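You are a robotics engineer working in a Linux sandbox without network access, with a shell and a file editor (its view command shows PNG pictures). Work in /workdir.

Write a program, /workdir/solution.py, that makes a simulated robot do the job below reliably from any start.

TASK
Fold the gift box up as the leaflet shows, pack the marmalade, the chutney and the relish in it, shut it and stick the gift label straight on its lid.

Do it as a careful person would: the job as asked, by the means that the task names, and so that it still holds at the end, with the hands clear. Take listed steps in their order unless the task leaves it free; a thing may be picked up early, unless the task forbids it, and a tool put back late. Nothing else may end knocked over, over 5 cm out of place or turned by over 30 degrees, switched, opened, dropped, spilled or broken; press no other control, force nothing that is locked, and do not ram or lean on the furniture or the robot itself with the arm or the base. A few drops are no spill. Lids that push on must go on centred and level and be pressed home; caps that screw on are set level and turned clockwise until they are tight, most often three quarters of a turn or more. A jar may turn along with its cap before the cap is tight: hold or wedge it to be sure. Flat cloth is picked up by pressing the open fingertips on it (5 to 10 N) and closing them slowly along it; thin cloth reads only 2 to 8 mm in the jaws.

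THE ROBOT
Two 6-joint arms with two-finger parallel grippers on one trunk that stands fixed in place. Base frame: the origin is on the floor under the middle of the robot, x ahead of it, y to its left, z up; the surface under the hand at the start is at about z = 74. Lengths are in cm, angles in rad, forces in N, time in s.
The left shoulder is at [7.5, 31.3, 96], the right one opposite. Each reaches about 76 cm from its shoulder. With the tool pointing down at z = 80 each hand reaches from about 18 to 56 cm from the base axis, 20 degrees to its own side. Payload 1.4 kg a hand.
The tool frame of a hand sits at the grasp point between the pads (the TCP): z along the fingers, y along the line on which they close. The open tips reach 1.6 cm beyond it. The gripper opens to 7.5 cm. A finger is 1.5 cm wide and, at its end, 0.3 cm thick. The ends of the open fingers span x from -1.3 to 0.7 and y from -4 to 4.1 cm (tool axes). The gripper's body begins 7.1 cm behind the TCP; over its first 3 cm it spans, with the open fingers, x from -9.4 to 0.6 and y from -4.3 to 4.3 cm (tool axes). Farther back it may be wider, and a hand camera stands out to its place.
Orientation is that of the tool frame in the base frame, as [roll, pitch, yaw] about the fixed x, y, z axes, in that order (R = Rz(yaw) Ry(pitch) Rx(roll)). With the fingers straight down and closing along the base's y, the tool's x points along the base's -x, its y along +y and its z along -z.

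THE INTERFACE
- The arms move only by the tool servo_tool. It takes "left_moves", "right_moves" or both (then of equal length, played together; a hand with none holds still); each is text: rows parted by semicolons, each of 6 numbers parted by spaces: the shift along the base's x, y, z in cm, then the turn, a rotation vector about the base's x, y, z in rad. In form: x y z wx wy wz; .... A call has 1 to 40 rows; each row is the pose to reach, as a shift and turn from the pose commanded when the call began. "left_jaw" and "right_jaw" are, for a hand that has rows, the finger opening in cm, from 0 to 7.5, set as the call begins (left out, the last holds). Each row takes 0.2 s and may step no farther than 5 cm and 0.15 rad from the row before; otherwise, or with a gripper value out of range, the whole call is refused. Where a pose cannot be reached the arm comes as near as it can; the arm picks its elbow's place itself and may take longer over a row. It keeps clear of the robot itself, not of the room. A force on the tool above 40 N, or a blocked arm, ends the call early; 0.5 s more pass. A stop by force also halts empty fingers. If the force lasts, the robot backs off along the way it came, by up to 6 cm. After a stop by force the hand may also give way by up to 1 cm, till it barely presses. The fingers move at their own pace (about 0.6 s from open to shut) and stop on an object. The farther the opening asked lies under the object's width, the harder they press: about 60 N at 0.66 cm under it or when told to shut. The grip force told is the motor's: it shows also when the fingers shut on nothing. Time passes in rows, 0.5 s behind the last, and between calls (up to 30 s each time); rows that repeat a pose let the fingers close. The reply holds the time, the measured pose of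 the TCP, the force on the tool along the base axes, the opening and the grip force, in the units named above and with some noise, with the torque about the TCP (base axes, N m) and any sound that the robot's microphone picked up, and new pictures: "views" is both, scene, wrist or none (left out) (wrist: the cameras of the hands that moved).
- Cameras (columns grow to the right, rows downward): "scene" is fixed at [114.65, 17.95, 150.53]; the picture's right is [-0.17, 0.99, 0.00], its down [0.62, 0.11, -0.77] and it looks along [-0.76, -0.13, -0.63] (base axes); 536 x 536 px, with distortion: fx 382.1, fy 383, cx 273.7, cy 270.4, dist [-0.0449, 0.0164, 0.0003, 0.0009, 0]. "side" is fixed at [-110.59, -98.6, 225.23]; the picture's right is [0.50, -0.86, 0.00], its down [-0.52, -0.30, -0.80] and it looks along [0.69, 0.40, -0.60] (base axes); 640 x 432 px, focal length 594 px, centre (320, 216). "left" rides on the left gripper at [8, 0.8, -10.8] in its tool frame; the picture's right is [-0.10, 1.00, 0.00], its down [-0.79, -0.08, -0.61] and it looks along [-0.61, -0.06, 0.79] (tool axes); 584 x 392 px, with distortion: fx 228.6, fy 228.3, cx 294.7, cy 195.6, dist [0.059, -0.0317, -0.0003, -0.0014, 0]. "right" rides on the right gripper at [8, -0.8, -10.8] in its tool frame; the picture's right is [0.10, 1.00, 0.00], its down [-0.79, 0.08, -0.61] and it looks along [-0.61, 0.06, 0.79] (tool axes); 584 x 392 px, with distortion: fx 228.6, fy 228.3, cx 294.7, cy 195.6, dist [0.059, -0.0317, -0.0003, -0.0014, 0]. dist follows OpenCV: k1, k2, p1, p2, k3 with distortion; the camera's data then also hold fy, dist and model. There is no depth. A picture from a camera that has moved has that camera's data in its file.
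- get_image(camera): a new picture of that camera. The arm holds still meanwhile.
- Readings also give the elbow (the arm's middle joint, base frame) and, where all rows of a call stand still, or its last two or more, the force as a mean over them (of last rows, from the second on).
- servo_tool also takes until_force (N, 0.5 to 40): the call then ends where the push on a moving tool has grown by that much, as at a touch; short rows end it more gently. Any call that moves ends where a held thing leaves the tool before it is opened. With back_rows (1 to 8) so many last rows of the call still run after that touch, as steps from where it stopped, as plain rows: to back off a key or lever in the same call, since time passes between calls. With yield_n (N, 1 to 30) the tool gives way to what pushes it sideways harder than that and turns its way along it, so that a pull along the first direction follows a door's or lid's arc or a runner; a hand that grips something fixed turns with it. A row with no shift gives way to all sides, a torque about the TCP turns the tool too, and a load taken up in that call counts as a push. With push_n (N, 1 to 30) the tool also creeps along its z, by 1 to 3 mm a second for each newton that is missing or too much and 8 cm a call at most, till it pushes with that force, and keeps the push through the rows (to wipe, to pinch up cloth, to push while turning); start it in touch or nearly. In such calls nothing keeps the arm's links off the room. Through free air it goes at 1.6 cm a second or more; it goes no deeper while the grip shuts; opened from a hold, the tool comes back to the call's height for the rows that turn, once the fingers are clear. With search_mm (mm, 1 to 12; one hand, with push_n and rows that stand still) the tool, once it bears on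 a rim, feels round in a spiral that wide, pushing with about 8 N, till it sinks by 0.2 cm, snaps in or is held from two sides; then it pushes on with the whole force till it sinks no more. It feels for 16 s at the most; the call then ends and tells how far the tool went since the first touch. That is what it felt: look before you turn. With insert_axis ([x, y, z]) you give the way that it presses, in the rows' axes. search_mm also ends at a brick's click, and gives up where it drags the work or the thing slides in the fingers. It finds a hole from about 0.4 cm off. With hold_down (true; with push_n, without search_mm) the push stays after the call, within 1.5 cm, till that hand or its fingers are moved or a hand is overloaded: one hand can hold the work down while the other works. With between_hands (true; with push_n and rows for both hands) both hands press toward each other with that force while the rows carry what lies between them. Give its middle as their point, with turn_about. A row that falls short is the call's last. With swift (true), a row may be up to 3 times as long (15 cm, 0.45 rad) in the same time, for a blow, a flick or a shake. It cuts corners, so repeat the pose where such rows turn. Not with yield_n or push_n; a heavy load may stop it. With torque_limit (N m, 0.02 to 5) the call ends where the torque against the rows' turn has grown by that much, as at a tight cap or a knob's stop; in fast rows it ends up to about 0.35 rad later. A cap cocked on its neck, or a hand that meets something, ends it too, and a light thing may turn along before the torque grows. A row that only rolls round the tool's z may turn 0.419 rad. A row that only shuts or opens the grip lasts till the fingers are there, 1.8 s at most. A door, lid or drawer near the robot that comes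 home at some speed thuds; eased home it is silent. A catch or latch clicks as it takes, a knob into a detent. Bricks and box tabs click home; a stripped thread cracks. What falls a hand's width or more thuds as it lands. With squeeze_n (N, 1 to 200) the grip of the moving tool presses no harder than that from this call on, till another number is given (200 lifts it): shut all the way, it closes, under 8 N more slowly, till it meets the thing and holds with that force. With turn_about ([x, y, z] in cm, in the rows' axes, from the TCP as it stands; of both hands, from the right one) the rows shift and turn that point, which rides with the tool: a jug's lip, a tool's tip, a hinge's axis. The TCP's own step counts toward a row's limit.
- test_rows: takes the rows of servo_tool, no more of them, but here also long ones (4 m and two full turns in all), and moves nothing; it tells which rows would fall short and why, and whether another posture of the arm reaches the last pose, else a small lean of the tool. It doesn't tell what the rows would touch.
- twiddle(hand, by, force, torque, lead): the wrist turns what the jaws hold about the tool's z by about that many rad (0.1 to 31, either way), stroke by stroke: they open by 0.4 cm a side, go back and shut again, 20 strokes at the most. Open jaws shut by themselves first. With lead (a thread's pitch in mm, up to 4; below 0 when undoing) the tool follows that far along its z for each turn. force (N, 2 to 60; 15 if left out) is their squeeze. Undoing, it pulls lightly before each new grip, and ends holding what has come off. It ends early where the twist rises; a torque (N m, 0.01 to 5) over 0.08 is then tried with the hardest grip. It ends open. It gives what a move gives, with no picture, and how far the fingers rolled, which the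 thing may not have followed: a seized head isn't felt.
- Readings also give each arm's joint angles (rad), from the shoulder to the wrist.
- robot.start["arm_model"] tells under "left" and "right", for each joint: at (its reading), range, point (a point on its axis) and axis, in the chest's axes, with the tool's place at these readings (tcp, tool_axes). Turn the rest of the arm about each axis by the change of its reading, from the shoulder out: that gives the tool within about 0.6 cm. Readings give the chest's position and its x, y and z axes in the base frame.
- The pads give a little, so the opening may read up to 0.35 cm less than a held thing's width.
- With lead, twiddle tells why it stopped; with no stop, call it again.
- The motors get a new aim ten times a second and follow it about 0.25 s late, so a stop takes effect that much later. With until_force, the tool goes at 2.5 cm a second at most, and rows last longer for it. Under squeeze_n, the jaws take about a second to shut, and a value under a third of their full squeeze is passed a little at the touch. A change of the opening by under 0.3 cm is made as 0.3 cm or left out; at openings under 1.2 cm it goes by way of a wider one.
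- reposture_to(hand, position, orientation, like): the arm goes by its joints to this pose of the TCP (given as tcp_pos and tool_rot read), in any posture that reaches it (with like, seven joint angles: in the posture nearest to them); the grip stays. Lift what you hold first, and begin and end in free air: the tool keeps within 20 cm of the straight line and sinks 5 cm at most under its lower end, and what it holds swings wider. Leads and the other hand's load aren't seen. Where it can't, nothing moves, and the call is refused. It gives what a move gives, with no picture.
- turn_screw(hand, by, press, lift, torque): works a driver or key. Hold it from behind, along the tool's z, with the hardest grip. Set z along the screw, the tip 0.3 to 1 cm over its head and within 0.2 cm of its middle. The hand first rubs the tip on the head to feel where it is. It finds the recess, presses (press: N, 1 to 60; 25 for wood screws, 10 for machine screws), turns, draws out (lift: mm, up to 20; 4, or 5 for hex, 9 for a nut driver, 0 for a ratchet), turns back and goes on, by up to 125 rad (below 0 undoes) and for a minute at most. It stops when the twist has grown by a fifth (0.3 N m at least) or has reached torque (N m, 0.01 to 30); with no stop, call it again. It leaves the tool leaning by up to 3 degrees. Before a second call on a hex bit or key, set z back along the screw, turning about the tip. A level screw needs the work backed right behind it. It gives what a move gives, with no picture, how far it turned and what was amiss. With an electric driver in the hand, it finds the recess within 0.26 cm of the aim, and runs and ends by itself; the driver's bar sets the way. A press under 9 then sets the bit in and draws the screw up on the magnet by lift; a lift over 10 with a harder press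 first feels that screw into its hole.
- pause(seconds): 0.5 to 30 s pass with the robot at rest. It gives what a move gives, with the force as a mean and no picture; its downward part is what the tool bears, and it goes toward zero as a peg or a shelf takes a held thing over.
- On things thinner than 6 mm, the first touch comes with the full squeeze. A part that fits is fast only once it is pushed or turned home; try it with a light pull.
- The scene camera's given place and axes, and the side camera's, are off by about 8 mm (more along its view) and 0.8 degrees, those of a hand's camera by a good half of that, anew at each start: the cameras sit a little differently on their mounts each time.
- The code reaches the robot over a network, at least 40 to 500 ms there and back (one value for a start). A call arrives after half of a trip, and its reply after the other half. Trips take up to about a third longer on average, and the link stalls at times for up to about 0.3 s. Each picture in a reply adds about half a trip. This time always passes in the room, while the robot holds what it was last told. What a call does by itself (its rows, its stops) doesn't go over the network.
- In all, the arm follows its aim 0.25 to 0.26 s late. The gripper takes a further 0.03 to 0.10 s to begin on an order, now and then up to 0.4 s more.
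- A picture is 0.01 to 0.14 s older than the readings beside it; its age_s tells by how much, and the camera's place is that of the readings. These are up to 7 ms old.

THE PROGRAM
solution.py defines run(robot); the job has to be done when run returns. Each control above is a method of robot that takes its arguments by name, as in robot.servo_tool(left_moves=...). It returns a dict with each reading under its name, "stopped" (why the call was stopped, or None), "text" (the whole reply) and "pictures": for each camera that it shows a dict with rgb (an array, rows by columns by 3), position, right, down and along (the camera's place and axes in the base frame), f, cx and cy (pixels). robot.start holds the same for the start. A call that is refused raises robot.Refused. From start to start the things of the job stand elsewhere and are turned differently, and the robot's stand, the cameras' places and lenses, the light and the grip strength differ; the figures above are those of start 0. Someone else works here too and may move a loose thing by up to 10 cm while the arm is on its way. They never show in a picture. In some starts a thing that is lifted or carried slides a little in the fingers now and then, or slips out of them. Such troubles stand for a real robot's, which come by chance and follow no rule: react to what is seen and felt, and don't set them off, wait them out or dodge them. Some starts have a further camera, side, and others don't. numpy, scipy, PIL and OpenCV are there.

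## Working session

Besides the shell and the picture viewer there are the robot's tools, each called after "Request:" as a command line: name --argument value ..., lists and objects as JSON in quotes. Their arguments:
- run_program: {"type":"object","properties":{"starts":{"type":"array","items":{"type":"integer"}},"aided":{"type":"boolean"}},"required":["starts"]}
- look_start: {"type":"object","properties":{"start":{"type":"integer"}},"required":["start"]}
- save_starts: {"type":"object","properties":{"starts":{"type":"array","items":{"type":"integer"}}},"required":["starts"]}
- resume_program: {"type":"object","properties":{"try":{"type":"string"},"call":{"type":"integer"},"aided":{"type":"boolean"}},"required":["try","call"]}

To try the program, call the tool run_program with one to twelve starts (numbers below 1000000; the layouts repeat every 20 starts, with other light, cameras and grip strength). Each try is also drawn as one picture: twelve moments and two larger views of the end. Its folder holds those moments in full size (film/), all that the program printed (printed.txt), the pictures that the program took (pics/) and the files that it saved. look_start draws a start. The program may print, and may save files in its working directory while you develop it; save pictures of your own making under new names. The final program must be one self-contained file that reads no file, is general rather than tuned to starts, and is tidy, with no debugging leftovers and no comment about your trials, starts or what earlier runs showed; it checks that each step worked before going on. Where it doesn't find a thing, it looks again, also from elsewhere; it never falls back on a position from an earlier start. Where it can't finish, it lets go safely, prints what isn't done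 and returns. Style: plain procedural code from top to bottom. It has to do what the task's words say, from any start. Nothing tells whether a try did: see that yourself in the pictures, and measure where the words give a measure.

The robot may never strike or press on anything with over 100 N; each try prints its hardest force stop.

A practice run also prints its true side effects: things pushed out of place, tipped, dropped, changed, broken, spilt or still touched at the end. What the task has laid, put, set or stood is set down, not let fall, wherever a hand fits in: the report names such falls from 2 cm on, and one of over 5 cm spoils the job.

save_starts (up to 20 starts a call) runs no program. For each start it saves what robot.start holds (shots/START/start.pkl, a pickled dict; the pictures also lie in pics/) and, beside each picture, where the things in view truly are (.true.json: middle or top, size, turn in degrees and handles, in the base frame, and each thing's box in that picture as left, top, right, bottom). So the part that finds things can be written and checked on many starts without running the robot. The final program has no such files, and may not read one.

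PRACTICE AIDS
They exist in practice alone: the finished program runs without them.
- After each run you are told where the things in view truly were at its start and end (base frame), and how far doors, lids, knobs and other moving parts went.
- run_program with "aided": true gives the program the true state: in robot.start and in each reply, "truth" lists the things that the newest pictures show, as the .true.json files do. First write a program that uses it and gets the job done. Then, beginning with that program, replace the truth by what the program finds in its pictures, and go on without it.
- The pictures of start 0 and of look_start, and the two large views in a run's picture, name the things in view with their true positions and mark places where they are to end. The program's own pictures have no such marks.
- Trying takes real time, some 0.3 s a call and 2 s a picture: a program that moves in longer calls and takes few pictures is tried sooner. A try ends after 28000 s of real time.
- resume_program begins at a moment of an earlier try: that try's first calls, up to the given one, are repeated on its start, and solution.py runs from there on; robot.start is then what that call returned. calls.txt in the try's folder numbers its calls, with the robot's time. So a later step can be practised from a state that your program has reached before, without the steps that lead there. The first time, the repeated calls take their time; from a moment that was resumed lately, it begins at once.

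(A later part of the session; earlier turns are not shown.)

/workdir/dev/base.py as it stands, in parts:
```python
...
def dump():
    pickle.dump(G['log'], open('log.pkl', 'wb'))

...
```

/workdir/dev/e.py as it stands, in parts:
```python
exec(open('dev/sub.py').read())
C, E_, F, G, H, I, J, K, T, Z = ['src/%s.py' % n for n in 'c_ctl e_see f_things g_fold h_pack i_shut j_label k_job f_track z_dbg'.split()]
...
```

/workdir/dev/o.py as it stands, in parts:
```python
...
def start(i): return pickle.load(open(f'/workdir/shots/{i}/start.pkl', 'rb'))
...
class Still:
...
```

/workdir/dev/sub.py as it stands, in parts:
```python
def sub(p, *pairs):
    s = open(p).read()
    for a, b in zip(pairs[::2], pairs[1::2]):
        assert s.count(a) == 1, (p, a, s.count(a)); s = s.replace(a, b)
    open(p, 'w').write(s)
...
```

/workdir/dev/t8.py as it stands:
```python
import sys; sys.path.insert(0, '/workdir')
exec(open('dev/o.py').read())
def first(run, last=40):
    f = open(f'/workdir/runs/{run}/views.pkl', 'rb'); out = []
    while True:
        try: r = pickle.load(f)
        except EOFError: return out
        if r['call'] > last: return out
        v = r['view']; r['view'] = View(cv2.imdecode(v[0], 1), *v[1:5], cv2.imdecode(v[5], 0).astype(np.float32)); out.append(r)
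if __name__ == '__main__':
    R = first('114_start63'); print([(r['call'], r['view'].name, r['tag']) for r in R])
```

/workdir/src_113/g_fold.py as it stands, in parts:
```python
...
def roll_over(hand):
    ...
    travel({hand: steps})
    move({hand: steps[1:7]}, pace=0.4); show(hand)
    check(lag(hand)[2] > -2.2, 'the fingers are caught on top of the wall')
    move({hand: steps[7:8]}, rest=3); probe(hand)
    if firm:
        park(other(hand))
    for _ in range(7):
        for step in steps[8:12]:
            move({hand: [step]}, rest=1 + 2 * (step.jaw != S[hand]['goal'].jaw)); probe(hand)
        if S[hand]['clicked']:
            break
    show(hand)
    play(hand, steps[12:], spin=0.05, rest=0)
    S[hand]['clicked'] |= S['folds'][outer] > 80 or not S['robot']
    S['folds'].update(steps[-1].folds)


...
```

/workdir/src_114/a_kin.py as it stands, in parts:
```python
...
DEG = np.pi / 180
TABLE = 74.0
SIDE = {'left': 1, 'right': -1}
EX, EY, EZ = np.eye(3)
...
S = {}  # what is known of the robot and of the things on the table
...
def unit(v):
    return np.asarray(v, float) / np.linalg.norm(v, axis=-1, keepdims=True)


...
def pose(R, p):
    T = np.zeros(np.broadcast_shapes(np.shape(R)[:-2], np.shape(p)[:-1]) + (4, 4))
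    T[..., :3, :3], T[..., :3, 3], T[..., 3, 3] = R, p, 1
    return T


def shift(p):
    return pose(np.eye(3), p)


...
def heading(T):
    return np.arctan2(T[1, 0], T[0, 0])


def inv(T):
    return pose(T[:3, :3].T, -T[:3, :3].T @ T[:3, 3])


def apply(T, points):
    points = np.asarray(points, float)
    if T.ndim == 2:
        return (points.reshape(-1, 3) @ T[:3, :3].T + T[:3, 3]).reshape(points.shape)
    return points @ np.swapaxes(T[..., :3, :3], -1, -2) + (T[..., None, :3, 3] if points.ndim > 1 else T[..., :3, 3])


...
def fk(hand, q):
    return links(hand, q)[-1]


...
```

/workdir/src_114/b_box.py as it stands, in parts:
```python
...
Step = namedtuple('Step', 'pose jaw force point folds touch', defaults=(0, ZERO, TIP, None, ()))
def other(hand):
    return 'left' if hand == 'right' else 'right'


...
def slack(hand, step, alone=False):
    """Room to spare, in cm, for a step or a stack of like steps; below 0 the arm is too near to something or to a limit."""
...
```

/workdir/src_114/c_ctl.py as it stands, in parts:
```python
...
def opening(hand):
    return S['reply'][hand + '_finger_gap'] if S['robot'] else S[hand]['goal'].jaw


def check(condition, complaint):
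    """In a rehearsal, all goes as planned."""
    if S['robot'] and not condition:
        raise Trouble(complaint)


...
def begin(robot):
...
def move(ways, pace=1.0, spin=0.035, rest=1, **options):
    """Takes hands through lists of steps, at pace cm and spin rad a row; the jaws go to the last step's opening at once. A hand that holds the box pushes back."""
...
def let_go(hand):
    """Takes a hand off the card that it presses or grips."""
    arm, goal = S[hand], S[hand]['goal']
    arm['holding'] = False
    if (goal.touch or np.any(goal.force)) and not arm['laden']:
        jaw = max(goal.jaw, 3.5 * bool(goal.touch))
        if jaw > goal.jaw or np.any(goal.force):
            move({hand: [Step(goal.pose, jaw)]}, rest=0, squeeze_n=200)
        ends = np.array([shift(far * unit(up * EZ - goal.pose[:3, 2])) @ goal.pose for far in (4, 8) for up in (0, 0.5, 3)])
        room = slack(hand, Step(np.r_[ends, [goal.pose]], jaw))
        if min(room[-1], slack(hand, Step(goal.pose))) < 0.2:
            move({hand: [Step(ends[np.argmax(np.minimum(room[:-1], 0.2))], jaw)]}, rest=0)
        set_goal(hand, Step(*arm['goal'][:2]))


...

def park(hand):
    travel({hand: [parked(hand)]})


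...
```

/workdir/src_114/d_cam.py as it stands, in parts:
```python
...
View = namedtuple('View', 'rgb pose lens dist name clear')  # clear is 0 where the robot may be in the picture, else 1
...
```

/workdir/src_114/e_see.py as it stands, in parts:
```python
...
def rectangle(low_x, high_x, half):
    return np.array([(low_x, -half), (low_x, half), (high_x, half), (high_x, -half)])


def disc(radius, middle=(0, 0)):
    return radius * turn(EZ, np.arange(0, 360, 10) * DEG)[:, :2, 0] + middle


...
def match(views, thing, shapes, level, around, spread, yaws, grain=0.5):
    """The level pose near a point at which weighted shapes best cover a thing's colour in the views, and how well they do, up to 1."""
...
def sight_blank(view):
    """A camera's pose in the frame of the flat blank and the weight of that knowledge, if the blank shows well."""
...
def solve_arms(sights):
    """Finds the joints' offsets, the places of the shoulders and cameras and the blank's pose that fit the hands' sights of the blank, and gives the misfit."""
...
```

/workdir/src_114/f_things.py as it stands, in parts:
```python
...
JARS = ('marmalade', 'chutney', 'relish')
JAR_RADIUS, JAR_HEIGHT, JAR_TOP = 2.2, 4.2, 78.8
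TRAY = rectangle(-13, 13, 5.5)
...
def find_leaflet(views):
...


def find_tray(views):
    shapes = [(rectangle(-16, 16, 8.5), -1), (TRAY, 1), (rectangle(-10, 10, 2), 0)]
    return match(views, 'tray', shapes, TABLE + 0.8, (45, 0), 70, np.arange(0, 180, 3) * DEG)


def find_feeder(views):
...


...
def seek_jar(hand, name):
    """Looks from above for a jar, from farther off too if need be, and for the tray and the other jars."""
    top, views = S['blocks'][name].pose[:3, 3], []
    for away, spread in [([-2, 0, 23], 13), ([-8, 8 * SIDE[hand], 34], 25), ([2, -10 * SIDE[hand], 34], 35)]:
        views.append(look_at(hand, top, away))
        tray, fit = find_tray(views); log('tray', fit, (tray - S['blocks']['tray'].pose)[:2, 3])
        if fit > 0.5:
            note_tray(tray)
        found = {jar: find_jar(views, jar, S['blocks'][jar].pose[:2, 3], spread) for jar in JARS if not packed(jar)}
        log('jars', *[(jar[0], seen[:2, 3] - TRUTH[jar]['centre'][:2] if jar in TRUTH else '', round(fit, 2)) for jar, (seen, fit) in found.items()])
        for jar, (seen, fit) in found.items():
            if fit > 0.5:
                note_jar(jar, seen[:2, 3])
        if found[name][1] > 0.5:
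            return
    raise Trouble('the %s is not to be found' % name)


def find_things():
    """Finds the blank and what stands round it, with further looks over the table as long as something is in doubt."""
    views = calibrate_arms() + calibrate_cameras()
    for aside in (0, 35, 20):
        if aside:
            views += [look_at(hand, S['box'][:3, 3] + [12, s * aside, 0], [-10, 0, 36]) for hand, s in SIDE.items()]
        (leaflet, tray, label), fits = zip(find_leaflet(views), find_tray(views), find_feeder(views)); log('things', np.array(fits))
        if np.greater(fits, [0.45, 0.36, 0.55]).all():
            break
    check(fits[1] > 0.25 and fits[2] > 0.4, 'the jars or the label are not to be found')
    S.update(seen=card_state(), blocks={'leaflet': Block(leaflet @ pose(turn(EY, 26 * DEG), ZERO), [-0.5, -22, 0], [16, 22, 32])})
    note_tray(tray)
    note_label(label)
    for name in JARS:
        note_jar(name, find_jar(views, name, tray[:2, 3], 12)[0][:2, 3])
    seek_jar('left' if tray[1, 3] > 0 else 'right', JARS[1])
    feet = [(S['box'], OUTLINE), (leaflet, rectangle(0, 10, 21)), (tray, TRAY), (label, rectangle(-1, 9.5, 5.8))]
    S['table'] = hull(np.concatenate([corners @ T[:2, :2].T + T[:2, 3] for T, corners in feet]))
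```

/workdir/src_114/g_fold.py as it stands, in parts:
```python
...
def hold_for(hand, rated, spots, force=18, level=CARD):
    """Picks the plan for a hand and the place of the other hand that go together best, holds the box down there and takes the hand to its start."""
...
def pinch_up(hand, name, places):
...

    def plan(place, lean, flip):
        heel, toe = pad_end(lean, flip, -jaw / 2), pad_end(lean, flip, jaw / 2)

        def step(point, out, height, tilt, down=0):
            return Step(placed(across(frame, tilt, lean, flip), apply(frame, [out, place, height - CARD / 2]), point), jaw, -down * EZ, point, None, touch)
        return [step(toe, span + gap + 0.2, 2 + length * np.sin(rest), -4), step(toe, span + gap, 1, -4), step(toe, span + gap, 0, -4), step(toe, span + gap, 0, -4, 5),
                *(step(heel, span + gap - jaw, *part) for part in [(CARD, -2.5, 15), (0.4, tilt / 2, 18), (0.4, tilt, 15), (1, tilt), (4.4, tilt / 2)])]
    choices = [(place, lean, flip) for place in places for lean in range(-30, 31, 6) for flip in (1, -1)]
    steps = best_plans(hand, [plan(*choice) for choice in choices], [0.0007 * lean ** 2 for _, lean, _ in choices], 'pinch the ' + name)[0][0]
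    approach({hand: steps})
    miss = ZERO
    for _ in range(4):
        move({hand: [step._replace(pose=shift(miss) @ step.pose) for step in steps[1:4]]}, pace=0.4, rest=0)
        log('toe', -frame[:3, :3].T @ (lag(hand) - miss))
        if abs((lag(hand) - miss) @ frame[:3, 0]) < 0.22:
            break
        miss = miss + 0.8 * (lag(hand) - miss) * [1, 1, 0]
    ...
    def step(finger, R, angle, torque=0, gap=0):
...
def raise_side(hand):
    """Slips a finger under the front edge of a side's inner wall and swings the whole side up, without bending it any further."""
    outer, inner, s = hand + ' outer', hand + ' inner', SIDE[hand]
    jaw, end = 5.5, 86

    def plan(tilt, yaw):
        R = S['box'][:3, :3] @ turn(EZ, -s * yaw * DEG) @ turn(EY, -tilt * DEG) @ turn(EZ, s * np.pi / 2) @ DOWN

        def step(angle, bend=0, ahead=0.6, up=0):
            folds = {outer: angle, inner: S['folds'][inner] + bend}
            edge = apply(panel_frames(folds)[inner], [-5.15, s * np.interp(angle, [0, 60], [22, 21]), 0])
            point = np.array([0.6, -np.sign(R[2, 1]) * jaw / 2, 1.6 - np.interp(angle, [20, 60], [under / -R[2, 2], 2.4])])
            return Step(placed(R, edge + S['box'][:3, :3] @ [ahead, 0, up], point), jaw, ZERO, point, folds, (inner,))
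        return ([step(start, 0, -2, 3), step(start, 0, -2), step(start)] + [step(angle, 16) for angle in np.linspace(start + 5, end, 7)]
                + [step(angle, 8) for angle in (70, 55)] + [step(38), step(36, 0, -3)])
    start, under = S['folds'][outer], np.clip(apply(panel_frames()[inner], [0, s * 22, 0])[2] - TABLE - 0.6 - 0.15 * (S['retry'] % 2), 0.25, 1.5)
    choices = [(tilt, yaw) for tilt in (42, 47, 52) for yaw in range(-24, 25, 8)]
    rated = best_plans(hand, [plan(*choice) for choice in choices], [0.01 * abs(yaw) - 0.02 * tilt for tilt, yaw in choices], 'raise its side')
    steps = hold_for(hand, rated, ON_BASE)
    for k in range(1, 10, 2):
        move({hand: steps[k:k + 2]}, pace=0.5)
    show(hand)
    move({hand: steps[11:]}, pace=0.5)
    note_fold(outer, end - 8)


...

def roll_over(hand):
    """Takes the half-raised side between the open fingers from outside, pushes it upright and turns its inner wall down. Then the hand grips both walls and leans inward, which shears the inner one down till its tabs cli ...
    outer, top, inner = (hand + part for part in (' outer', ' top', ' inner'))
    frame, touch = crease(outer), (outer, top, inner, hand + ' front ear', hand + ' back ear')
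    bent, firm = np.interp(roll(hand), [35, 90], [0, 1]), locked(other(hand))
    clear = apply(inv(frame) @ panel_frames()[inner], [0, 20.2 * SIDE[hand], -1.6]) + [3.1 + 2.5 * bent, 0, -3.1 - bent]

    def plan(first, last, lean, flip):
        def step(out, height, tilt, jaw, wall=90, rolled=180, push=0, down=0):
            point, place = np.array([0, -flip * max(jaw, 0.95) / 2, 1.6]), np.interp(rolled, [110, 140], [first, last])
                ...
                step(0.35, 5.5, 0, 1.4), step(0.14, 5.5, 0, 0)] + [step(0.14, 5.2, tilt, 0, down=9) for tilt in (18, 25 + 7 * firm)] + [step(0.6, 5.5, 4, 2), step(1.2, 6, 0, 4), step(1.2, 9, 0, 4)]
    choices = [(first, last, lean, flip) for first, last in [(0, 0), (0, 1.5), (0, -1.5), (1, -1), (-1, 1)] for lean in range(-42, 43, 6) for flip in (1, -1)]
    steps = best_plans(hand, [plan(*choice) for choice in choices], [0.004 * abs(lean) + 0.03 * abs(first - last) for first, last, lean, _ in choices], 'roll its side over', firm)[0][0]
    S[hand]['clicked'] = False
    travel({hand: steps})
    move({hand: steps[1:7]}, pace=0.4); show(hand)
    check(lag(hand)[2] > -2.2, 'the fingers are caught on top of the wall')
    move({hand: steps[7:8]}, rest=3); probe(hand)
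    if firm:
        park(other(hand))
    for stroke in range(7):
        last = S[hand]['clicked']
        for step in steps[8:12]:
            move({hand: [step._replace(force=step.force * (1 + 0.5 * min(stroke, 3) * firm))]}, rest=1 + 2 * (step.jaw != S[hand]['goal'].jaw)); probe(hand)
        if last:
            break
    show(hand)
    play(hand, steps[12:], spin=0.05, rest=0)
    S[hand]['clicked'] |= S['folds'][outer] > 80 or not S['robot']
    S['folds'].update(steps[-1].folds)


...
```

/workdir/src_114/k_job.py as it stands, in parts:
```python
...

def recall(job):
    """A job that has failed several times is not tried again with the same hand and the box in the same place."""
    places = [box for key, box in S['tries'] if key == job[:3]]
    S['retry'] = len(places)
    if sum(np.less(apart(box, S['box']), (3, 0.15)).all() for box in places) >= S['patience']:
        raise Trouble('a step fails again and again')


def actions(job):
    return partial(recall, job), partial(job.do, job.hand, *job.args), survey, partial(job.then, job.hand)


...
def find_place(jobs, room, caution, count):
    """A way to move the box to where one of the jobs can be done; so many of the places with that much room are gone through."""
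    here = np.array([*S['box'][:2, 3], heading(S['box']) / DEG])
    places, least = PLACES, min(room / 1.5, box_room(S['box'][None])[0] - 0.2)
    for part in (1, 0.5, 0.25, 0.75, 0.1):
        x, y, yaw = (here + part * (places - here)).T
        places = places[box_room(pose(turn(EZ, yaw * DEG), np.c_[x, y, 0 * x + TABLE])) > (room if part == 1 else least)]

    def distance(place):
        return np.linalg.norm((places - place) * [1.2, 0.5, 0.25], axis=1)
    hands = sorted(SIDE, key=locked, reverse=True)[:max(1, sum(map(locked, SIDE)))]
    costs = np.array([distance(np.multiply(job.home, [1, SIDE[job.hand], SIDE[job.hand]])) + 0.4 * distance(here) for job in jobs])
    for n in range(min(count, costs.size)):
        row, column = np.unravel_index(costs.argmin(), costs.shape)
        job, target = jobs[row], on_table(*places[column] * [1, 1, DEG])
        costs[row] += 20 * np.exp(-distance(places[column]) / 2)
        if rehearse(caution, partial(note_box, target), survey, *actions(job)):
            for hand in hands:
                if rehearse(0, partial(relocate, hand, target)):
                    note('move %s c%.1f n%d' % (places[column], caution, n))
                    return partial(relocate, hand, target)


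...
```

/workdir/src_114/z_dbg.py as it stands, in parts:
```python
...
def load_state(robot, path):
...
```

```bash
cd /workdir && cat > dev/t9.py <<'EOF'
exec(open('dev/t8.py').read().split("if __name__")[0])
import sys
def fj(views, name, around, spread):
    return match(views, name, [(disc(5), -0.3), (disc(3.6), 0), (disc(JAR_RADIUS), 1)], JAR_TOP, around, spread, [0])
for run in sys.argv[1:]:
    R = [r for r in first(run, 33)]
    lay = int(run.split('start')[1]) % 20
    T = {}
    for r in R: T.update(r['truth'])
    st = start(lay); begin(Still(st))
    c = sorted(glob.glob(f'runs/{run}/c*.pkl'), key=lambda p: int(p.split('/c')[-1][:-4]))
    views = [r['view'] for r in R]
    if c:
        load_state(None, c[0][5:-4]); 
        views = [v._replace(pose=fk(v.name, r['q'][v.name] + S[v.name]['offset']) @ S[v.name]['mount']) if v.name in SIDE else v._replace(pose=S['cameras'][v.name]) for r in R for v in [r['view']] if v.name in SIDE or v.name in S['cameras']]
    else:
        S['box'] = R[0]['box']; ss = {h: [] for h in SIDE}
        for r in R:
            if r['view'].name in SIDE and (g := sight_blank(r['view'])): ss[r['view'].name].append((r['q'][r['view'].name], *g))
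        solve_arms(ss)
        views = [v._replace(pose=fk(v.name, r['q'][v.name] + S[v.name]['offset']) @ S[v.name]['mount']) if v.name in SIDE else v._replace(pose=S['box'] @ sight_blank(v)[0]) for r in R for v in [r['view']]]
    pickle.dump(([tuple(v) for v in views], T), open(f'/tmp/first_{run}.pkl', 'wb'))
    out = []
    for name in JARS:
        P, fit = fj(views, name, (45, 0), 70)
        out.append('%s %.2f d%.1f' % (name[0], fit, np.linalg.norm(P[:2, 3] - T[name]['centre'][:2])))
    print(run, *out, flush=True)
EOF
export OMP_NUM_THREADS=1; (python3 dev/t9.py 114_start63 113_start32 114_start59 114_start53 112_start9 112_start3 114_start52 & python3 dev/t9.py 114_start49 114_start51 113_start35 112_start0 112_start1 112_start15 113_start40; wait)
```

```text
114_start49 m 0.67 d0.5 c 0.77 d50.1 r 0.74 d0.9
114_start51 m 0.54 d0.9 c 0.75 d49.7 r 0.82 d0.3
113_start35 m 0.80 d0.4 c 0.78 d0.5 r 0.80 d0.6
114_start63 m 0.58 d0.6 c 0.76 d1.1 r 0.82 d0.6
112_start0 m 0.50 d0.5 c 0.67 d1.1 r 0.78 d0.5
113_start32 m 0.57 d0.8 c 0.67 d1.4 r 0.68 d1.4
112_start1 m 0.70 d0.7 c 0.79 d49.5 r 0.79 d0.3
114_start59 m 0.55 d0.9 c 0.74 d48.7 r 0.79 d0.9
112_start15 m 0.79 d0.4 c 0.80 d41.7 r 0.76 d0.9
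114_start53 m 0.75 d0.6 c 0.75 d32.0 r 0.79 d0.8
113_start40 m 0.69 d0.5 c 0.68 d1.1 r 0.82 d0.5
112_start9 m 0.56 d1.0 c 0.74 d84.6 r 0.75 d0.9
112_start3 m 0.53 d0.7 c 0.77 d47.5 r 0.75 d1.1
114_start52 m 0.67 d1.0 c 0.71 d38.1 r 0.76 d1.4
```

```bash
cd /workdir && export OMP_NUM_THREADS=1; (python3 dev/t9.py 113_start42 113_start44 114_start45 113_start26 114_start47 113_start28 >/dev/null & python3 dev/t9.py 114_start50 114_start54 113_start36 114_start57 113_start38 114_start61 > /dev/null; wait)
cat > dev/t10.py <<'EOF'
exec(open('dev/t8.py').read().split("if __name__")[0])
def fj(views, name, around, spread):
    return match(views, name, [(disc(5), -0.3), (disc(3.6), 0), (disc(JAR_RADIUS), 1)], JAR_TOP, around, spread, [0])
for f in sorted(glob.glob('/tmp/first_*.pkl'))[int(sys.argv[1])::2]:
    views, T = pickle.load(open(f, 'rb')); views = [View(*v) for v in views]
    P, fit = fj(views, 'relish', (45, 0), 70)
    second = max(fj(views, 'relish', P[:2, 3] + d, 40)[1] for d in [(0, 48), (0, -48), (0, -128), (0, 128), (48, 0), (-48, 0)])
    shapes = [(rectangle(-16, 16, 8.5), -1), (TRAY, 1), (rectangle(-10, 10, 2), 0)]
    Q, tf = match(views, 'tray', shapes, TABLE + 0.8, P[:2, 3], 11, np.arange(0, 180, 3) * DEG)
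    t = [t for n, t in T.items() if 'tray' in n][0]
    print(f[11:-4], int(f[:-4].split('start')[1]) % 20, 'r %.2f d%.1f second %.2f' % (fit, np.linalg.norm(P[:2, 3] - T['relish']['centre'][:2]), second), 'tray %.2f' % tf, Q[:2, 3] - t['centre'][:2], round((heading(Q) / DEG - t['yaw'] + 45) % 90 - 45), np.array([apply(inv(Q), T[j]['centre'])[0] for j in JARS]).round(), np.array(t['centre'][:2]).round())
EOF
(python3 dev/t10.py 0 & python3 dev/t10.py 1; wait) | sort -k2 -n
```

```text
112_start0 0 r 0.78 d0.5 second 0.23 tray 0.49 [-0.2 -0.4] -4 [ 9.  0. -8.] [47. 29.]
113_start40 0 r 0.82 d0.5 second 0.28 tray 0.56 [-0.2  0.1] -1 [ 8. -0. -8.] [47. 29.]
112_start1 1 r 0.79 d0.3 second 0.42 tray 0.65 [-0.1 -0.2] 1 [ 8.  0. -8.] [41. 28.]
112_start3 3 r 0.75 d1.1 second 0.25 tray 0.42 [ 0.2 -0.1] -8 [ 8. -0. -8.] [31. 24.]
114_start63 3 r 0.82 d0.6 second 0.26 tray 0.32 [ 0.7 -1.1] -5 [ 8. -1. -9.] [31. 24.]
113_start44 4 r 0.81 d0.3 second 0.31 tray 0.75 [0.  0.2] -1 [ 8. -0. -8.] [36. 26.]
113_start26 6 r 0.78 d1.4 second 0.28 tray 0.60 [ 0.8 -1. ] -1 [-9. -1.  7.] [48. 32.]
114_start47 7 r 0.74 d1.4 second 0.21 tray 0.63 [ 0.1 -0.7] 1 [ 8. -0. -8.] [55. 24.]
113_start28 8 r 0.75 d1.1 second 0.31 tray 0.63 [ 0.1 -1. ] 2 [ 9.  1. -8.] [56. 26.]
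112_start9 9 r 0.75 d0.9 second 0.27 tray 0.41 [ 0.  -0.4] 0 [-8.  0.  8.] [39. 34.]
114_start50 10 r 0.84 d0.7 second 0.29 tray 0.50 [ 0.4 -0.7] -2 [ 9.  0. -8.] [47. 39.]
113_start32 12 r 0.68 d1.4 second 0.26 tray 0.30 [-0.8 -1.4] 1 [-9. -1.  8.] [39. 38.]
114_start52 12 r 0.76 d1.4 second 0.25 tray 0.43 [-0.8 -0.9] 1 [-9. -1.  7.] [39. 38.]
114_start54 14 r 0.67 d1.0 second 0.24 tray 0.53 [-0.1 -0.8] 0 [-7.  1.  9.] [35. 30.]
112_start15 15 r 0.76 d0.9 second 0.27 tray 0.56 [-0.3 -0.4] -1 [-8.  0.  9.] [57. 10.]
113_start36 16 r 0.79 d0.5 second 0.30 tray 0.69 [ 0.2 -0.6] 0 [ 9.  1. -8.] [35. 26.]
114_start59 19 r 0.79 d0.9 second 0.24 tray 0.44 [ 0.2 -0.6] 2 [ 9.  0. -8.] [32. 37.]Traceback (most recent call last):
  File "/workdir/dev/t10.py", line 10, in <module>
    t = [t for n, t in T.items() if 'tray' in n][0]
        ~~~~~~~~~~~~~~~~~~~~~~~~~~~~~~~~~~~~~~~~^^^
IndexError: list index out of range
```

```bash
cd /workdir && export OMP_NUM_THREADS=1; sed -i "s/t = \[t for n, t in T.items() if 'tray' in n\]\[0\]/t = ([t for n, t in T.items() if 'tray' in n] + [T['chutney']])[0]/; s/\[int(sys.argv\[1\])::2\]:/:\n    if not any(f.endswith('start%s.pkl' % a) for a in sys.argv[1:]): continue/" dev/t10.py; (python3 dev/t10.py 35 38 42 45 49 & python3 dev/t10.py 51 53 57 61; wait) | sort -k2 -n
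python3 - <<'EOF'
exec(open('dev/sub.py').read())
p = 'src/f_things.py'
sub(p, '''def find_tray(views):
    shapes = [(rectangle(-16, 16, 8.5), -1), (TRAY, 1), (rectangle(-10, 10, 2), 0)]
    return match(views, 'tray', shapes, TABLE + 0.8, (45, 0), 70, np.arange(0, 180, 3) * DEG)
''', '''def find_green_lid(views):
    shapes = [(disc(5), -0.3), (disc(3.6), 0), (disc(JAR_RADIUS), 1)]
    return match(views, 'relish', shapes, JAR_TOP, (45, 0), 70, [0])


def find_tray(views, near):
    shapes = [(rectangle(-16, 16, 8.5), -1), (TRAY, 1), (rectangle(-10, 10, 2), 0)]
    return match(views, 'tray', shapes, TABLE + 0.8, near[:2, 3], 12, np.arange(0, 180, 3) * DEG)
''',
"tray, fit = find_tray(views); log", "tray, fit = find_tray(views, S['blocks']['tray'].pose); log",
"(leaflet, tray, label), fits = zip(find_leaflet(views), find_tray(views), find_feeder(views))", "(leaflet, relish, label), fits = zip(find_leaflet(views), find_green_lid(views), find_feeder(views))",
"[0.45, 0.36, 0.55]", "[0.45, 0.55, 0.55]",
"    check(fits[1] > 0.25 and fits[2] > 0.4, 'the jars or the label are not to be found')\n", "    check(min(fits[1:]) > 0.4, 'the jars or the label are not to be found')\n    tray = find_tray(views, relish)[0]\n")
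EOF
./lg 114 57 200 | awk '/close_side/{n++} n>=2' | head -90
```

```text
114_start61 1 r 0.78 d0.3 second 0.34 tray 0.58 [ 0.4 -0.2] -2 [ 8. -0. -8.] [41. 28.]
113_start42 2 r 0.77 d1.6 second 0.30 tray 0.69 [-0.4 -0.4] 0 [-8.  1.  9.] [34. 22.]
114_start45 5 r 0.76 d1.5 second 0.24 tray 0.62 [ 0.7 -0.5] 0 [-8. -0.  8.] [35. 46.]
114_start49 9 r 0.74 d0.9 second 0.21 tray 0.48 [ 0.  -0.4] 0 [-8.  0.  8.] [39. 34.]
114_start51 11 r 0.82 d0.3 second 0.24 tray 0.51 [-0.2 -0.8] -4 [-8.  0.  8.] [43. 33.]
114_start53 13 r 0.79 d0.8 second 0.27 tray 0.43 [-0.2 -0.2] 2 [ 9.  0. -8.] [59. 19.]
113_start35 15 r 0.80 d0.6 second 0.32 tray 0.69 [-0.3  0.1] -1 [-8.  0.  8.] [57. 10.]
114_start57 17 r 0.78 d1.2 second 0.27 tray 0.61 [ 0.4 -0.8] -1 [-7.  1.  9.] [50. 16.]
113_start38 18 r 0.77 d0.3 second 0.32 tray 0.63 [ 0.4 -0.6] -2 [ 8. -0. -9.] [57.  7.]
371 ## 720s close_side r 
371 take the box l 1.81 (0.0 9.5 3.4 z+4-0-8 x-8-0-4)
375 glance 0.49 [0.02 0.03]
377 wall at [0.09 9.38 3.59] lag [-0.09 0.11 -0.15] rot [-0. 0. 0.] F [1. -1. 2.] gap 0.9 37.4
383 ## > q0.58 38 -14 2 (0.1 -0.0 -0) tuck=-4(-0)
383 roll its side over r 0.82 (0.0 -13.8 6.3 z+4+6-6 x-8+3-3)
386 at [-0.16 -9.79 3.41] lag [0.16 -0.43 0.23] rot [-1. -1. 0.] F [-1. -2. 4.] gap 4.43 0.5
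387 38 -14 4 (-0.1 0.1 2) ri=114(28) ro=90(32) rt=20(0) tilt 0
388 at [-0.18 -9.81 3.4 ] lag [0.18 -0.15 0.44] rot [-0. -0. -0.] F [1. 2. -6.] gap 0.83 38.9
391 !! stopped in row 10 (left hand): the force on the tool passed its limit at 40 [0.37 0.29 0. 1.71 0.85 1.5 0.41]
393 ## 765s TROUBLE a move ended early: stopped in row 10 (left hand): the force on the tool passed its limit at 40 N (the readings are from after the stop); the commanded pose is now the measured one
403 ## > q0.55 43 -3 3 (5.9 10.8 1) lid=-19(-15) rbe=75(89) rfe=84(91) ri=64(28) ro=52(32) rt=38(0) tuck=-0(-4) TRUE ri=70 off 0.4 0.0 -0.4
403 ## 774s close_side r 
403 take the box l 1.48 (-0.0 9.5 3.4 z+4-0-8 x-8-0-4)
407 glance 0.48 [0.05 0.04]
409 wall at [0.08 9.36 3.51] lag [-0.08 0.13 -0.07] rot [0. 1. 0.] F [0. 0. 2.] gap 0.9 35.2
415 ## > q0.48 43 -3 3 (-0.0 -0.1 -0) lid=-14(-19) rbe=70(75) rfe=72(84) tuck=-6(-0) TRUE off 0.4 0.2 -0.9
415 roll its side over r 1.45 (0.0 -13.8 5.3 z+4+6-6 x-8+3-3)
417 at [-0.69 -10.23 2.89] lag [0.69 0.01 0.75] rot [-0. -2. -1.] F [-3. -3. 2.] gap 4.38 0.2
418 43 -3 4 (-0.4 -0.2 1) rbe=89(70) rfe=90(72) ri=99(63) ro=86(51) rt=43(39) tilt 0
419 at [-0.65 -10.12 3.05] lag [0.65 0.16 0.79] rot [0. -2. -0.] F [0. 2. -3.] gap 0.82 51.0
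423 at [-0.02 -10.22 5.51] lag [0.02 0.05 0.13] rot [0. -0. 0.] F [0. 1. -4.] gap 1.44 1.6
424 at [-0.05 -10.05 5.48] lag [0.05 0.09 0.16] rot [0. -0. -0.] F [4. 2. -2.] gap 0.82 53.5
425 at [1.22 -7.15 5.78] lag [-1.22 -2.81 -0.44] rot [-11. 2. 2.] F [-6. -7. 12.] gap 0.93 56.1
426 at [3.39 -3.61 6.46] lag [-3.39 -6.35 -1.12] rot [-19. 8. 2.] F [-6. -5. 14.] gap 0.99 56.1
427 at [-0.09 -9.82 5.45] lag [0.09 -0.35 0.19] rot [-0. -0. -1.] F [3. 2. -2.] gap 1.41 1.6
428 at [-0.13 -9.82 5.44] lag [0.13 -0.14 0.2 ] rot [0. -0. -0.] F [3. 3. 0.] gap 0.8 56.1
429 at [1.44 -6.14 4.97] lag [-1.44 -3.82 0.37] rot [-13. 2. 2.] F [-4. -6. 12.] gap 0.94 56.3
430 at [2.9 -3.22 5.29] lag [-2.9 -6.74 0.05] rot [-21. 6. 2.] F [-7. -6. 15.] gap 1.12 55.6
431 at [-0.03 -9.86 5.46] lag [0.03 -0.31 0.18] rot [-1. -0. -1.] F [5. 3. -1.] gap 1.39 0.9
432 at [-0.54 -10.16 5.26] lag [0.54 0.2 0.38] rot [1. -1. -0.] F [3. 2. -1.] gap 0.82 55.7
433 at [0.78 -6.47 4.09] lag [-0.78 -3.49 1.25] rot [-13. 1. 2.] F [-4. -5. 13.] gap 0.94 55.6
434 at [2.89 -2.55 3.9 ] lag [-2.89 -7.41 1.44] rot [-24. 5. 3.] F [-5. -6. 14.] gap 1.02 56.4
435 at [-0.27 -9.88 5.34] lag [0.27 -0.29 0.3 ] rot [-0. -1. -1.] F [4. 3. -2.] gap 1.3 2.6
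436 at [-0.2 -9.93 5.29] lag [0.2 -0.03 0.35] rot [0. -0. -0.] F [5. 3. -1.] gap 0.82 56.2
437 at [-1.39 -6.88 1.91] lag [1.39 -3.08 3.43] rot [-13. -5. 3.] F [-4. -7. 11.] gap 0.93 55.8
438 at [0.49 -2.51 1.74] lag [-0.49 -7.45 3.6 ] rot [-26. -3. 3.] F [-2. -7. 15.] gap 0.98 56.2
439 at [-0.27 -9.93 5.3 ] lag [0.27 -0.24 0.34] rot [-0. -1. -1.] F [4. 3. -2.] gap 1.3 1.4
440 at [-0.2 -9.93 5.29] lag [0.2 -0.03 0.35] rot [0. -0. -0.] F [3. 1. 0.] gap 0.83 55.7
441 at [-1.67 -6.95 1.63] lag [1.67 -3.01 3.71] rot [-12. -6. 3.] F [-4. -5. 11.] gap 0.91 55.5
442 at [0.05 -3.03 1.52] lag [-0.05 -6.93 3.82] rot [-26. -4. 3.] F [-2. -7. 16.] gap 0.96 55.6
443 at [-0.27 -9.94 5.32] lag [0.27 -0.23 0.32] rot [-0. -1. -1.] F [4. 3. -2.] gap 1.42 0.9
444 at [-0.13 -9.88 5.34] lag [0.13 -0.08 0.3 ] rot [0. -0. -0.] F [3. 2. -2.] gap 0.85 36.8
445 at [-2.05 -7.44 1.55] lag [2.05 -2.52 3.79] rot [-12. -6. 3.] F [-5. -6. 12.] gap 0.96 42.9
446 at [-0.51 -3.18 1.44] lag [0.51 -6.78 3.9 ] rot [-24. -5. 2.] F [-4. -8. 16.] gap 1.06 48.8
447 !! stopped in row 2 (right hand): the force on the tool passed its limit at 51 [0.67 0.78 0. 1.62 0.49 1.92 0.6 ]
449 ## 878s TROUBLE a move ended early: stopped in row 2 (right hand): the force on the tool passed its limit at 51 N (the readings are from after the stop); the commanded pose is now the measured one
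458 ## > q0.02 46 -4 6 (2.3 -1.6 3) back=96(91) front=79(89) lo=68(90) lid=25(-14) rfe=52(72) ri=70(63) ro=36(51) rt=48(39) TRUE front=88 rfe=89 ro=88 back=90 ri=100 lo=90 tilt 33 off 3.7 -1.0 -20.9
465 ## > q0.06 50 10 18 (6.8 12.3 15) back=79(91) front=65(89) rbe=62(70) rfe=51(72) ri=59(63) ro=44(51) rt=35(39) tuck=21(-6) TRUE front=88 rfe=89 ro=88 ri=114 rbe=89 tilt 35 off 13.7 8.1 -10.9
472 ## > q0.03 62 -8 -22 (17.9 -6.4 -25) back=105(91) front=76(89) lw=-21(0) lid=5(-14) ri=59(63) ro=40(51) rt=35(39) rw=-57(-3) tuck=0(-6) TRUE front=88 rfe=89 ro=88 back=90 ri=115 lid=-16 rw=0 tilt 
479 ## > q0.02 59 -6 -10 (15.8 -4.3 -12) back=106(91) front=80(89) lw=-20(0) lid=0(-14) rbe=53(70) ri=58(63) ro=66(51) rt=34(39) tuck=0(-6) TRUE front=88 rfe=89 ro=88 back=90 ri=116 lid=-16 tilt 72 of
481 {'reposture_to': (53, 93), 'servo_tool': (257, 2233), 'left': (43, 53), 'right': (41, 50), 'scene': (55, 83), 'side': (32, 37)}
```

```bash
cd /workdir && export OMP_NUM_THREADS=1; python3 dev/ro.py 114 | cut -c1-200; python3 dev/ro.py 113 | cut -c1-200; cat dev/ro.py
```

```text
114_45 l <i=34 t=98> 1.82 1.59 1.46 * 1.2 1.57 1.38 0.88 1.14 1.33 <i=86 t=94>
114_45 r <i=39 t=91> 1.81 1.56 1.39 0.97(2) * 1.47(4) 1.4 0.88 1.12 1.5 <i=86 t=94>
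114_47 l <i=74 t=55> 0.8 1.44 0.83 1.22 1.5 1.25 0.83 1.22 1.47 1.41 0.83 1.25 1.5 1.44 0.86 1.28 1.54 1.41 0.83 1.28 1.54 1.44 0.8 1.25 1.54 1.38 0.83 1.31 * 1.57 <i=98 t=82>
114_47 r <i=35 t=98> 1.95 1.47 1.28 0.96(2) * 1.5(3) 1.44 0.9 1.12(2) 1.5(2) <i=86 t=94>
114_49 l <i=32 t=99> 1.85 1.62 1.42 1.48 1.42 * 1.27 0.87 * 1.31 1.53 1.4 0.87 1.25 1.46 <i=86 t=94>
114_49 r <i=31 t=99> 1.85 1.5 1.27 0.92(3) * 1.29(5) 1.31 0.88 1.12(2) 1.52(2) <i=86 t=94>
114_50 r <i=68 t=64> 0.86 1.46 0.86 * 1.25 1.43 1.38 0.86 1.27 1.53 <i=86 t=94>
114_50 l <i=40 t=93> 1.87 1.4 0.83 * 1.07(2) 1.38(2) 1.43 0.88 1.12(2) 1.51(2) <i=86 t=94>
114_51 l <i=112 t=22> 0.83 1.44 0.86 1.31 1.63 1.44 0.83 * 1.31 1.57 1.41 0.86 * 1.31 1.57 <i=86 t=94>
114_51 r <i=36 t=97> 1.86 1.22 1.22 0.93(3) * 1.25(5) 1.54 0.9 1.15(2) 1.57(2) <i=86 t=94>
114_52 l <i=60 t=66> 0.83 1.27 0.86 * 1.3 1.59 1.4 0.83 * 1.27 1.48 <i=87 t=94>
114_52 r <i=33 t=99> 1.9 1.48 1.3 0.91(3) * 1.25(5) 1.35 0.88 1.12(2) 1.59(2) <i=86 t=94>
114_53 l <i=77 t=52> 0.85 1.45 0.85 1.17 1.33 1.31 0.83 1.24 1.5 1.43 0.85 1.2 1.4 1.22 0.85 1.27 1.54 1.38 0.83 * 1.24 1.5 1.38 0.87 1.17 1.31 <i=86 t=94>
114_53 r <i=32 t=99> 1.91 1.54 1.36 0.94(3) * 1.38(4) 1.36 0.85 1.13(2) 1.54(2) <i=86 t=94>
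114_54 l <i=49 t=86> 1.84 1.6 1.36 1.04 * 1.28 1.4 0.88 * 1.2 1.44 <i=86 t=94>
114_54 r <i=48 t=87> 2.0 1.52 1.32 * 1.4(2) 1.28(5) 1.36 0.84 * 1.2(2) 1.64(2) <i=86 t=94>
114_57 l <i=39 t=91> 1.68 1.5 1.31 1.42 * 1.5 1.39 0.9 * 1.25 1.57 <i=86 t=94>
114_57 r <i=114 t=20> 0.83
114_57 r <i=99 t=43> 0.82 1.44 0.82 0.93(3) 0.99(6) 1.41 0.8 0.94(4) 1.12(7) 1.39 0.82 0.94(3) 1.02(7) 1.3 0.82 0.93(3) 0.98(7) 1.3 0.83 0.91(3) 0.96(7) 1.42 0.85 0.96(3) 1.06(7)
114_59 l <i=68 t=65> 0.8 1.44 0.88 1.23 1.5 1.44 0.84 1.19 1.4 1.36 0.84 1.29 1.5 1.4 0.84 1.23 1.44 1.44 0.8 1.23 1.4 1.36 0.84 1.29 1.5 1.44 0.8 1.23 1.47 1.47 <i=115 t=65>
114_59 l <i=92> 0.84 1.26 0.8 1.23 1.44 1.4 0.84 1.23 1.44 1.4 0.84 * 1.19 1.44 1.4 0.84 1.15 1.36 <i=91 t=90>
114_59 r <i=32 t=98> 1.85 1.5 1.33 0.94(3) * 1.44(4) 1.4 0.88 1.12(2) 1.57(2) <i=86 t=94>
113_26 l <i=41 t=90> 1.82 1.58 1.48 1.31 * 1.64 <i=98 t=83>
113_26 r <i=45 t=87> 1.73 1.2 1.18 0.97(3) * 1.52(4) <i=86 t=94>
113_28 l <i=37 t=91> 1.73 1.54 1.4 1.59 1.92 1.32 0.89 * 1.11 1.27 <i=86 t=94>
113_28 r <i=44 t=89> 1.89 1.59 1.46 1.43(3) 1.32(5) * 1.4 0.86 1.13(2) 1.43(2) <i=86 t=94>
113_29 l <i=73 t=63> 0.84 1.4 0.88 * 1.19 1.47 <i=86 t=94>
113_29 r <i=114 t=19> 0.88 1.44 0.8 0.88(4) 1.12(6) 1.44 0.8 0.91(3) * 1.4(4) <i=100 t=80>
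113_32 l <i=110 t=22> 0.97 1.4 0.9 1.25 1.56 1.4 0.82 1.25 1.52 1.44 0.82 1.25 * 1.52 <i=100 t=81>
113_32 r <i=123 t=18> 0.82 1.44 0.86 0.9(3) 0.9(6) 1.44 0.82 0.86(3) 0.94(6) 1.4 0.82 0.9(4) 0.94(6) 1.4 0.82 0.9(3) 1.29(5) 1.4 0.86 0.9(4) 0.94(7) 1.36 0.82 0.94(3) * 1.4(5) <i=100 t=80>
113_35 l <i=30 t=97> 1.78 1.61 1.47 1.57 1.89 1.44 0.88 * 1.26 1.54 <i=86 t=94>
113_35 r <i=37 t=94> 1.85 1.54 1.4 1.44(3) * 1.61(4) <i=95 t=85>
113_36 l <i=72 t=65> 0.86 1.44 0.86 1.21 * 1.52 <i=99 t=81>
113_36 r <i=43 t=91> 1.91 1.17 1.13 0.94(3) * 1.44(3) <i=86 t=94>
113_37 l <i=35 t=98> 1.72 1.48 1.32 1.4 * 1.42 <i=101 t=80>
113_37 r <i=119 t=14> 0.88 1.44 0.8 0.92(3) 1.24(6) 1.4 0.8 0.92(4) 1.16(7) 1.38 0.84 0.94(4) 1.2(7) 1.44 0.84 0.94(4) 1.2(6) 1.4 0.84 0.96(3) 1.04(7) 1.42 0.84 0.96(3) 1.32(6) 1.4 0.82 0.96(3) 1.12(6
113_37 r <i=90 t=49> 0.84 1.44 0.84 0.92(3) 1.16(6) 1.38 0.84 0.96(4) 1.14(7) 1.38 0.84 0.92(4) 1.1(7) 1.42 0.84 0.94(3) 1.2(6) 1.4 0.84 0.94(4) 1.16(6) 1.4 0.84 0.98(3) 1.46(4) 1.4 0.84 0.98(3) 1.48(
113_38 l <i=40 t=90> 1.75 1.61 1.4 1.47 1.68 1.4 0.88 * 1.23 1.44 <i=86 t=94>
113_38 r <i=38 t=96> 1.78 1.47 1.23 * 0.94(3) 1.54(4) <i=86 t=94>
113_40 l <i=121 t=11> 0.94 1.4 0.95 1.17 1.34 1.44 0.85 1.25 1.5 1.23 0.82 1.23 1.43 1.39 0.85 1.23 * 1.5 <i=100 t=80>
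113_40 r <i=46 t=87> 1.92 1.5 1.33 1.27(3) * 1.5(4) <i=92 t=88>
113_42 r <i=36 t=97> 1.8 1.5 1.32 * 1.22 1.58 <i=98 t=82>
113_42 l <i=34 t=99> 1.87 1.48 1.27 0.94(2) * 1.24(3) <i=92 t=88>
113_43 l <i=38 t=93> 1.83 1.64 1.45 1.51 1.76 1.43 0.86 * 1.2 1.51 <i=86 t=94>
113_43 r <i=37 t=97> 1.95 1.43 0.92 * 1.03(3) 1.53(4) <i=86 t=94>
113_44 l <i=117 t=17> 0.86 1.53 0.86 1.28 * 1.62 <i=93 t=87>
113_44 r <i=118 t=15> 0.86 1.45 0.8 0.92(4) 1.22(7) 1.43 0.84 0.92(4) 1.13(7) 1.36 0.84 0.92(4) 1.22(7) 1.41 0.84 0.94(4) 1.05(7) 1.34 0.82 0.97(3) * 1.43(5) <i=100 t=80>
import re,glob,sys
for f in sorted(glob.glob('runs/%s_start*/log.txt'%sys.argv[1])):
    for m in re.finditer(r'roll its side over (.)(.*?)##', open(f).read(), re.S):
        o=[]
        for l in m[2].split('\n')[1:]:
            if 'click' in l: o.append('*')
            elif ' gap ' in l:
                g=re.search(r'lag \[(.*?)\].*gap ([\d.]+)',l); y=abs(float(g[1].split()[1])); t=g[2]+('(%.0f)'%y if y>1.5 else '')
                if not o or o[-1]!=t or '*' not in o: o.append(t)
            elif 'tilt' in l: o.append('<'+' '.join(re.findall(r' %s([it]=\d+)'%m[1],l))+'>')
        print(f[5:-8].replace('start',''),m[1],*o[1:])
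```

```bash
cd /workdir && python3 - <<'EOF'
exec(open('dev/sub.py').read())
sub('src/c_ctl.py', '''        ends = np.array([shift(far * unit(up * EZ - goal.pose[:3, 2])) @ goal.pose for far in (4, 8) for up in (0, 0.5, 3)])
        room = slack(hand, Step(np.r_[ends, [goal.pose]], jaw))
        if min(room[-1], slack(hand, Step(goal.pose))) < 0.2:
''', '''        ends = np.array([shift(far * unit(up * EZ - goal.pose[:3, 2])) @ goal.pose for far in (4, 6, 8) for up in (0, 0.5, 3)] + [goal.pose])
        room = np.minimum(slack(hand, Step(ends, jaw)), slack(hand, Step(ends)))
        if room[-1] < 0.2:
''', '''def park(hand):
''', '''def park(hand):
    let_go(hand)
''')
sub('src/g_fold.py', '''    if firm:
        park(other(hand))
    for stroke in range(7):
''', '''    if firm:
        stand_by(hand, steps[7:12])
    for _ in range(7):
''', "move({hand: [step._replace(force=step.force * (1 + 0.5 * min(stroke, 3) * firm))]}, rest", "move({hand: [step]}, rest",
'''def roll_over(hand):
''', '''def stand_by(hand, steps):
    """The other hand leaves the finished wall. Walls that lie flat on each other are hard to shear, so it then stands behind the box as a stop."""
    let_go(other(hand))
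    if S['robot'] and opening(hand) < 1.2:
        with suppress(Trouble):
            hold_for(hand, [(steps, 0)], [(x, 10.85) for x in (-2, 0, 2)], 12, 0)
    if not S[other(hand)]['holding']:
        park(other(hand))


def roll_over(hand):
''', "[0.01 * abs(yaw) - 0.02 * tilt", "[0.04 * abs(yaw - 17) - 0.02 * tilt",
"    choices = [(place, lean, flip) for place in places for lean in range(-30, 31, 6) for flip in (1, -1)]\n",
"    most = 12 if S['retry'] > 1 and S['folds'][name] < 2.5 and S['patience'] < 5 else 30\n    choices = [(place, lean, flip) for place in places for lean in range(-most, most + 1, 6) for flip in (1, -1)]\n")
sub('src/k_job.py', "def recall(job):", "def recall(job, reach=1):", "(3, 0.15)).all()", "(3 * reach, 0.15 * reach)).all()",
'''def actions(job):
    return partial(recall, job),''', '''def actions(job, reach=1):
    return partial(recall, job, reach),''', "survey, *actions(job)):", "survey, *actions(job, 1.6)):")
EOF
grep -n "def locked" -A8 src/b_box.py; for k in 47 53; do ./lg 114 $k 220 | grep -B7 -A4 '!! stopped'; echo; done
```

```text
84:def locked(side):
85-    return S[side]['clicked'] and S['folds'][side + ' outer'] > 75
86-
87-
88-def shut():
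89-    return bool(S['folds']['lid'] > 78)
90-
91-
92-def fast(name):
705 labelled -0.068252504 [-1.65 -1.43 6.62] -6.0
705 ## 1356s move_label r 
707 label 0.73252356 [-0.2 0.15 0. ] -0.25
707 nip (0, -1)
707 take the label r 2.23 (-13.1 -49.0 8.1 z+5-2-7 x-3-9+0)
707 lay the label r 0.69 (-1.0 -2.2 10.8 z+7-0-6 x-0-9+0)
709 at at [-13.38 -49. 7.82] lag [0.3 0.03 0.23] rot [-0. -1. 0.] F [-3. -1. 1.] gap 6.02 0.0
710 !! stopped in row 1 (right hand): the force on the tool passed its limit at 54 [-0.38 -0.2 0. 2.88 -0.21 1.48 -1.71]
712 ## 1374s TROUBLE a move ended early: stopped in row 1 (right hand): the force on the tool passed its limit at 54 N (the readings are from after the stop); the commanded pose is now the measured one
721 ## > q0.44 42 6 4 (0.0 -0.0 -0) lid=85(90) tuck=99(90) TRUE lid=91 lw=102 tuck=88
721 labelled -0.06067343 [-1.47 -1.6 6.62] -6.0
721 ## 1383s move_label r 

284 glance 0.59 [-0.26 0.04] [0.08 0. ]
287 slide at [-6.24 27.7 -0.03] lag [0.37 -0.24 0.36] rot [-1. -1. 0.] F [3. -1. 10.] gap 0.0 46.1
287 slide at [8.67 1.66 0.37] lag [-0.87 -0.85 -0.04] rot [-2. 1. 1.] F [-4. -7. 9.] gap 0.0 46.5
295 ## > q0.65 41 1 1 (1.0 0.6 1) back=56(52)
295 ## 576s fold_ear r rfe
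295 push 0 r 0.60 (-7.3 -13.3 1.6 z+5+5-6 x+3-7-4)
295 hold l 0.62 (0.0 4.5 0.3 z+1-2-9 x-9+2-1)
296 !! stopped in row 36 (right hand): the force on the tool passed its limit at 4 [0.34 0.43 0. 2.92 -0.84 0.97 -1.39]
298 ## 592s TROUBLE a move ended early: stopped in row 36 (right hand): the force on the tool passed its limit at 42 N (the readings are from after the stop); the commanded pose is now the measured one
305 ## > q0.65 41 1 1 (0.0 0.0 0) 
305 ## 599s fold_ear r rfe
305 push 0 r 0.60 (-7.2 -13.4 1.5 z+5+2-7 x-2+9+1)
```

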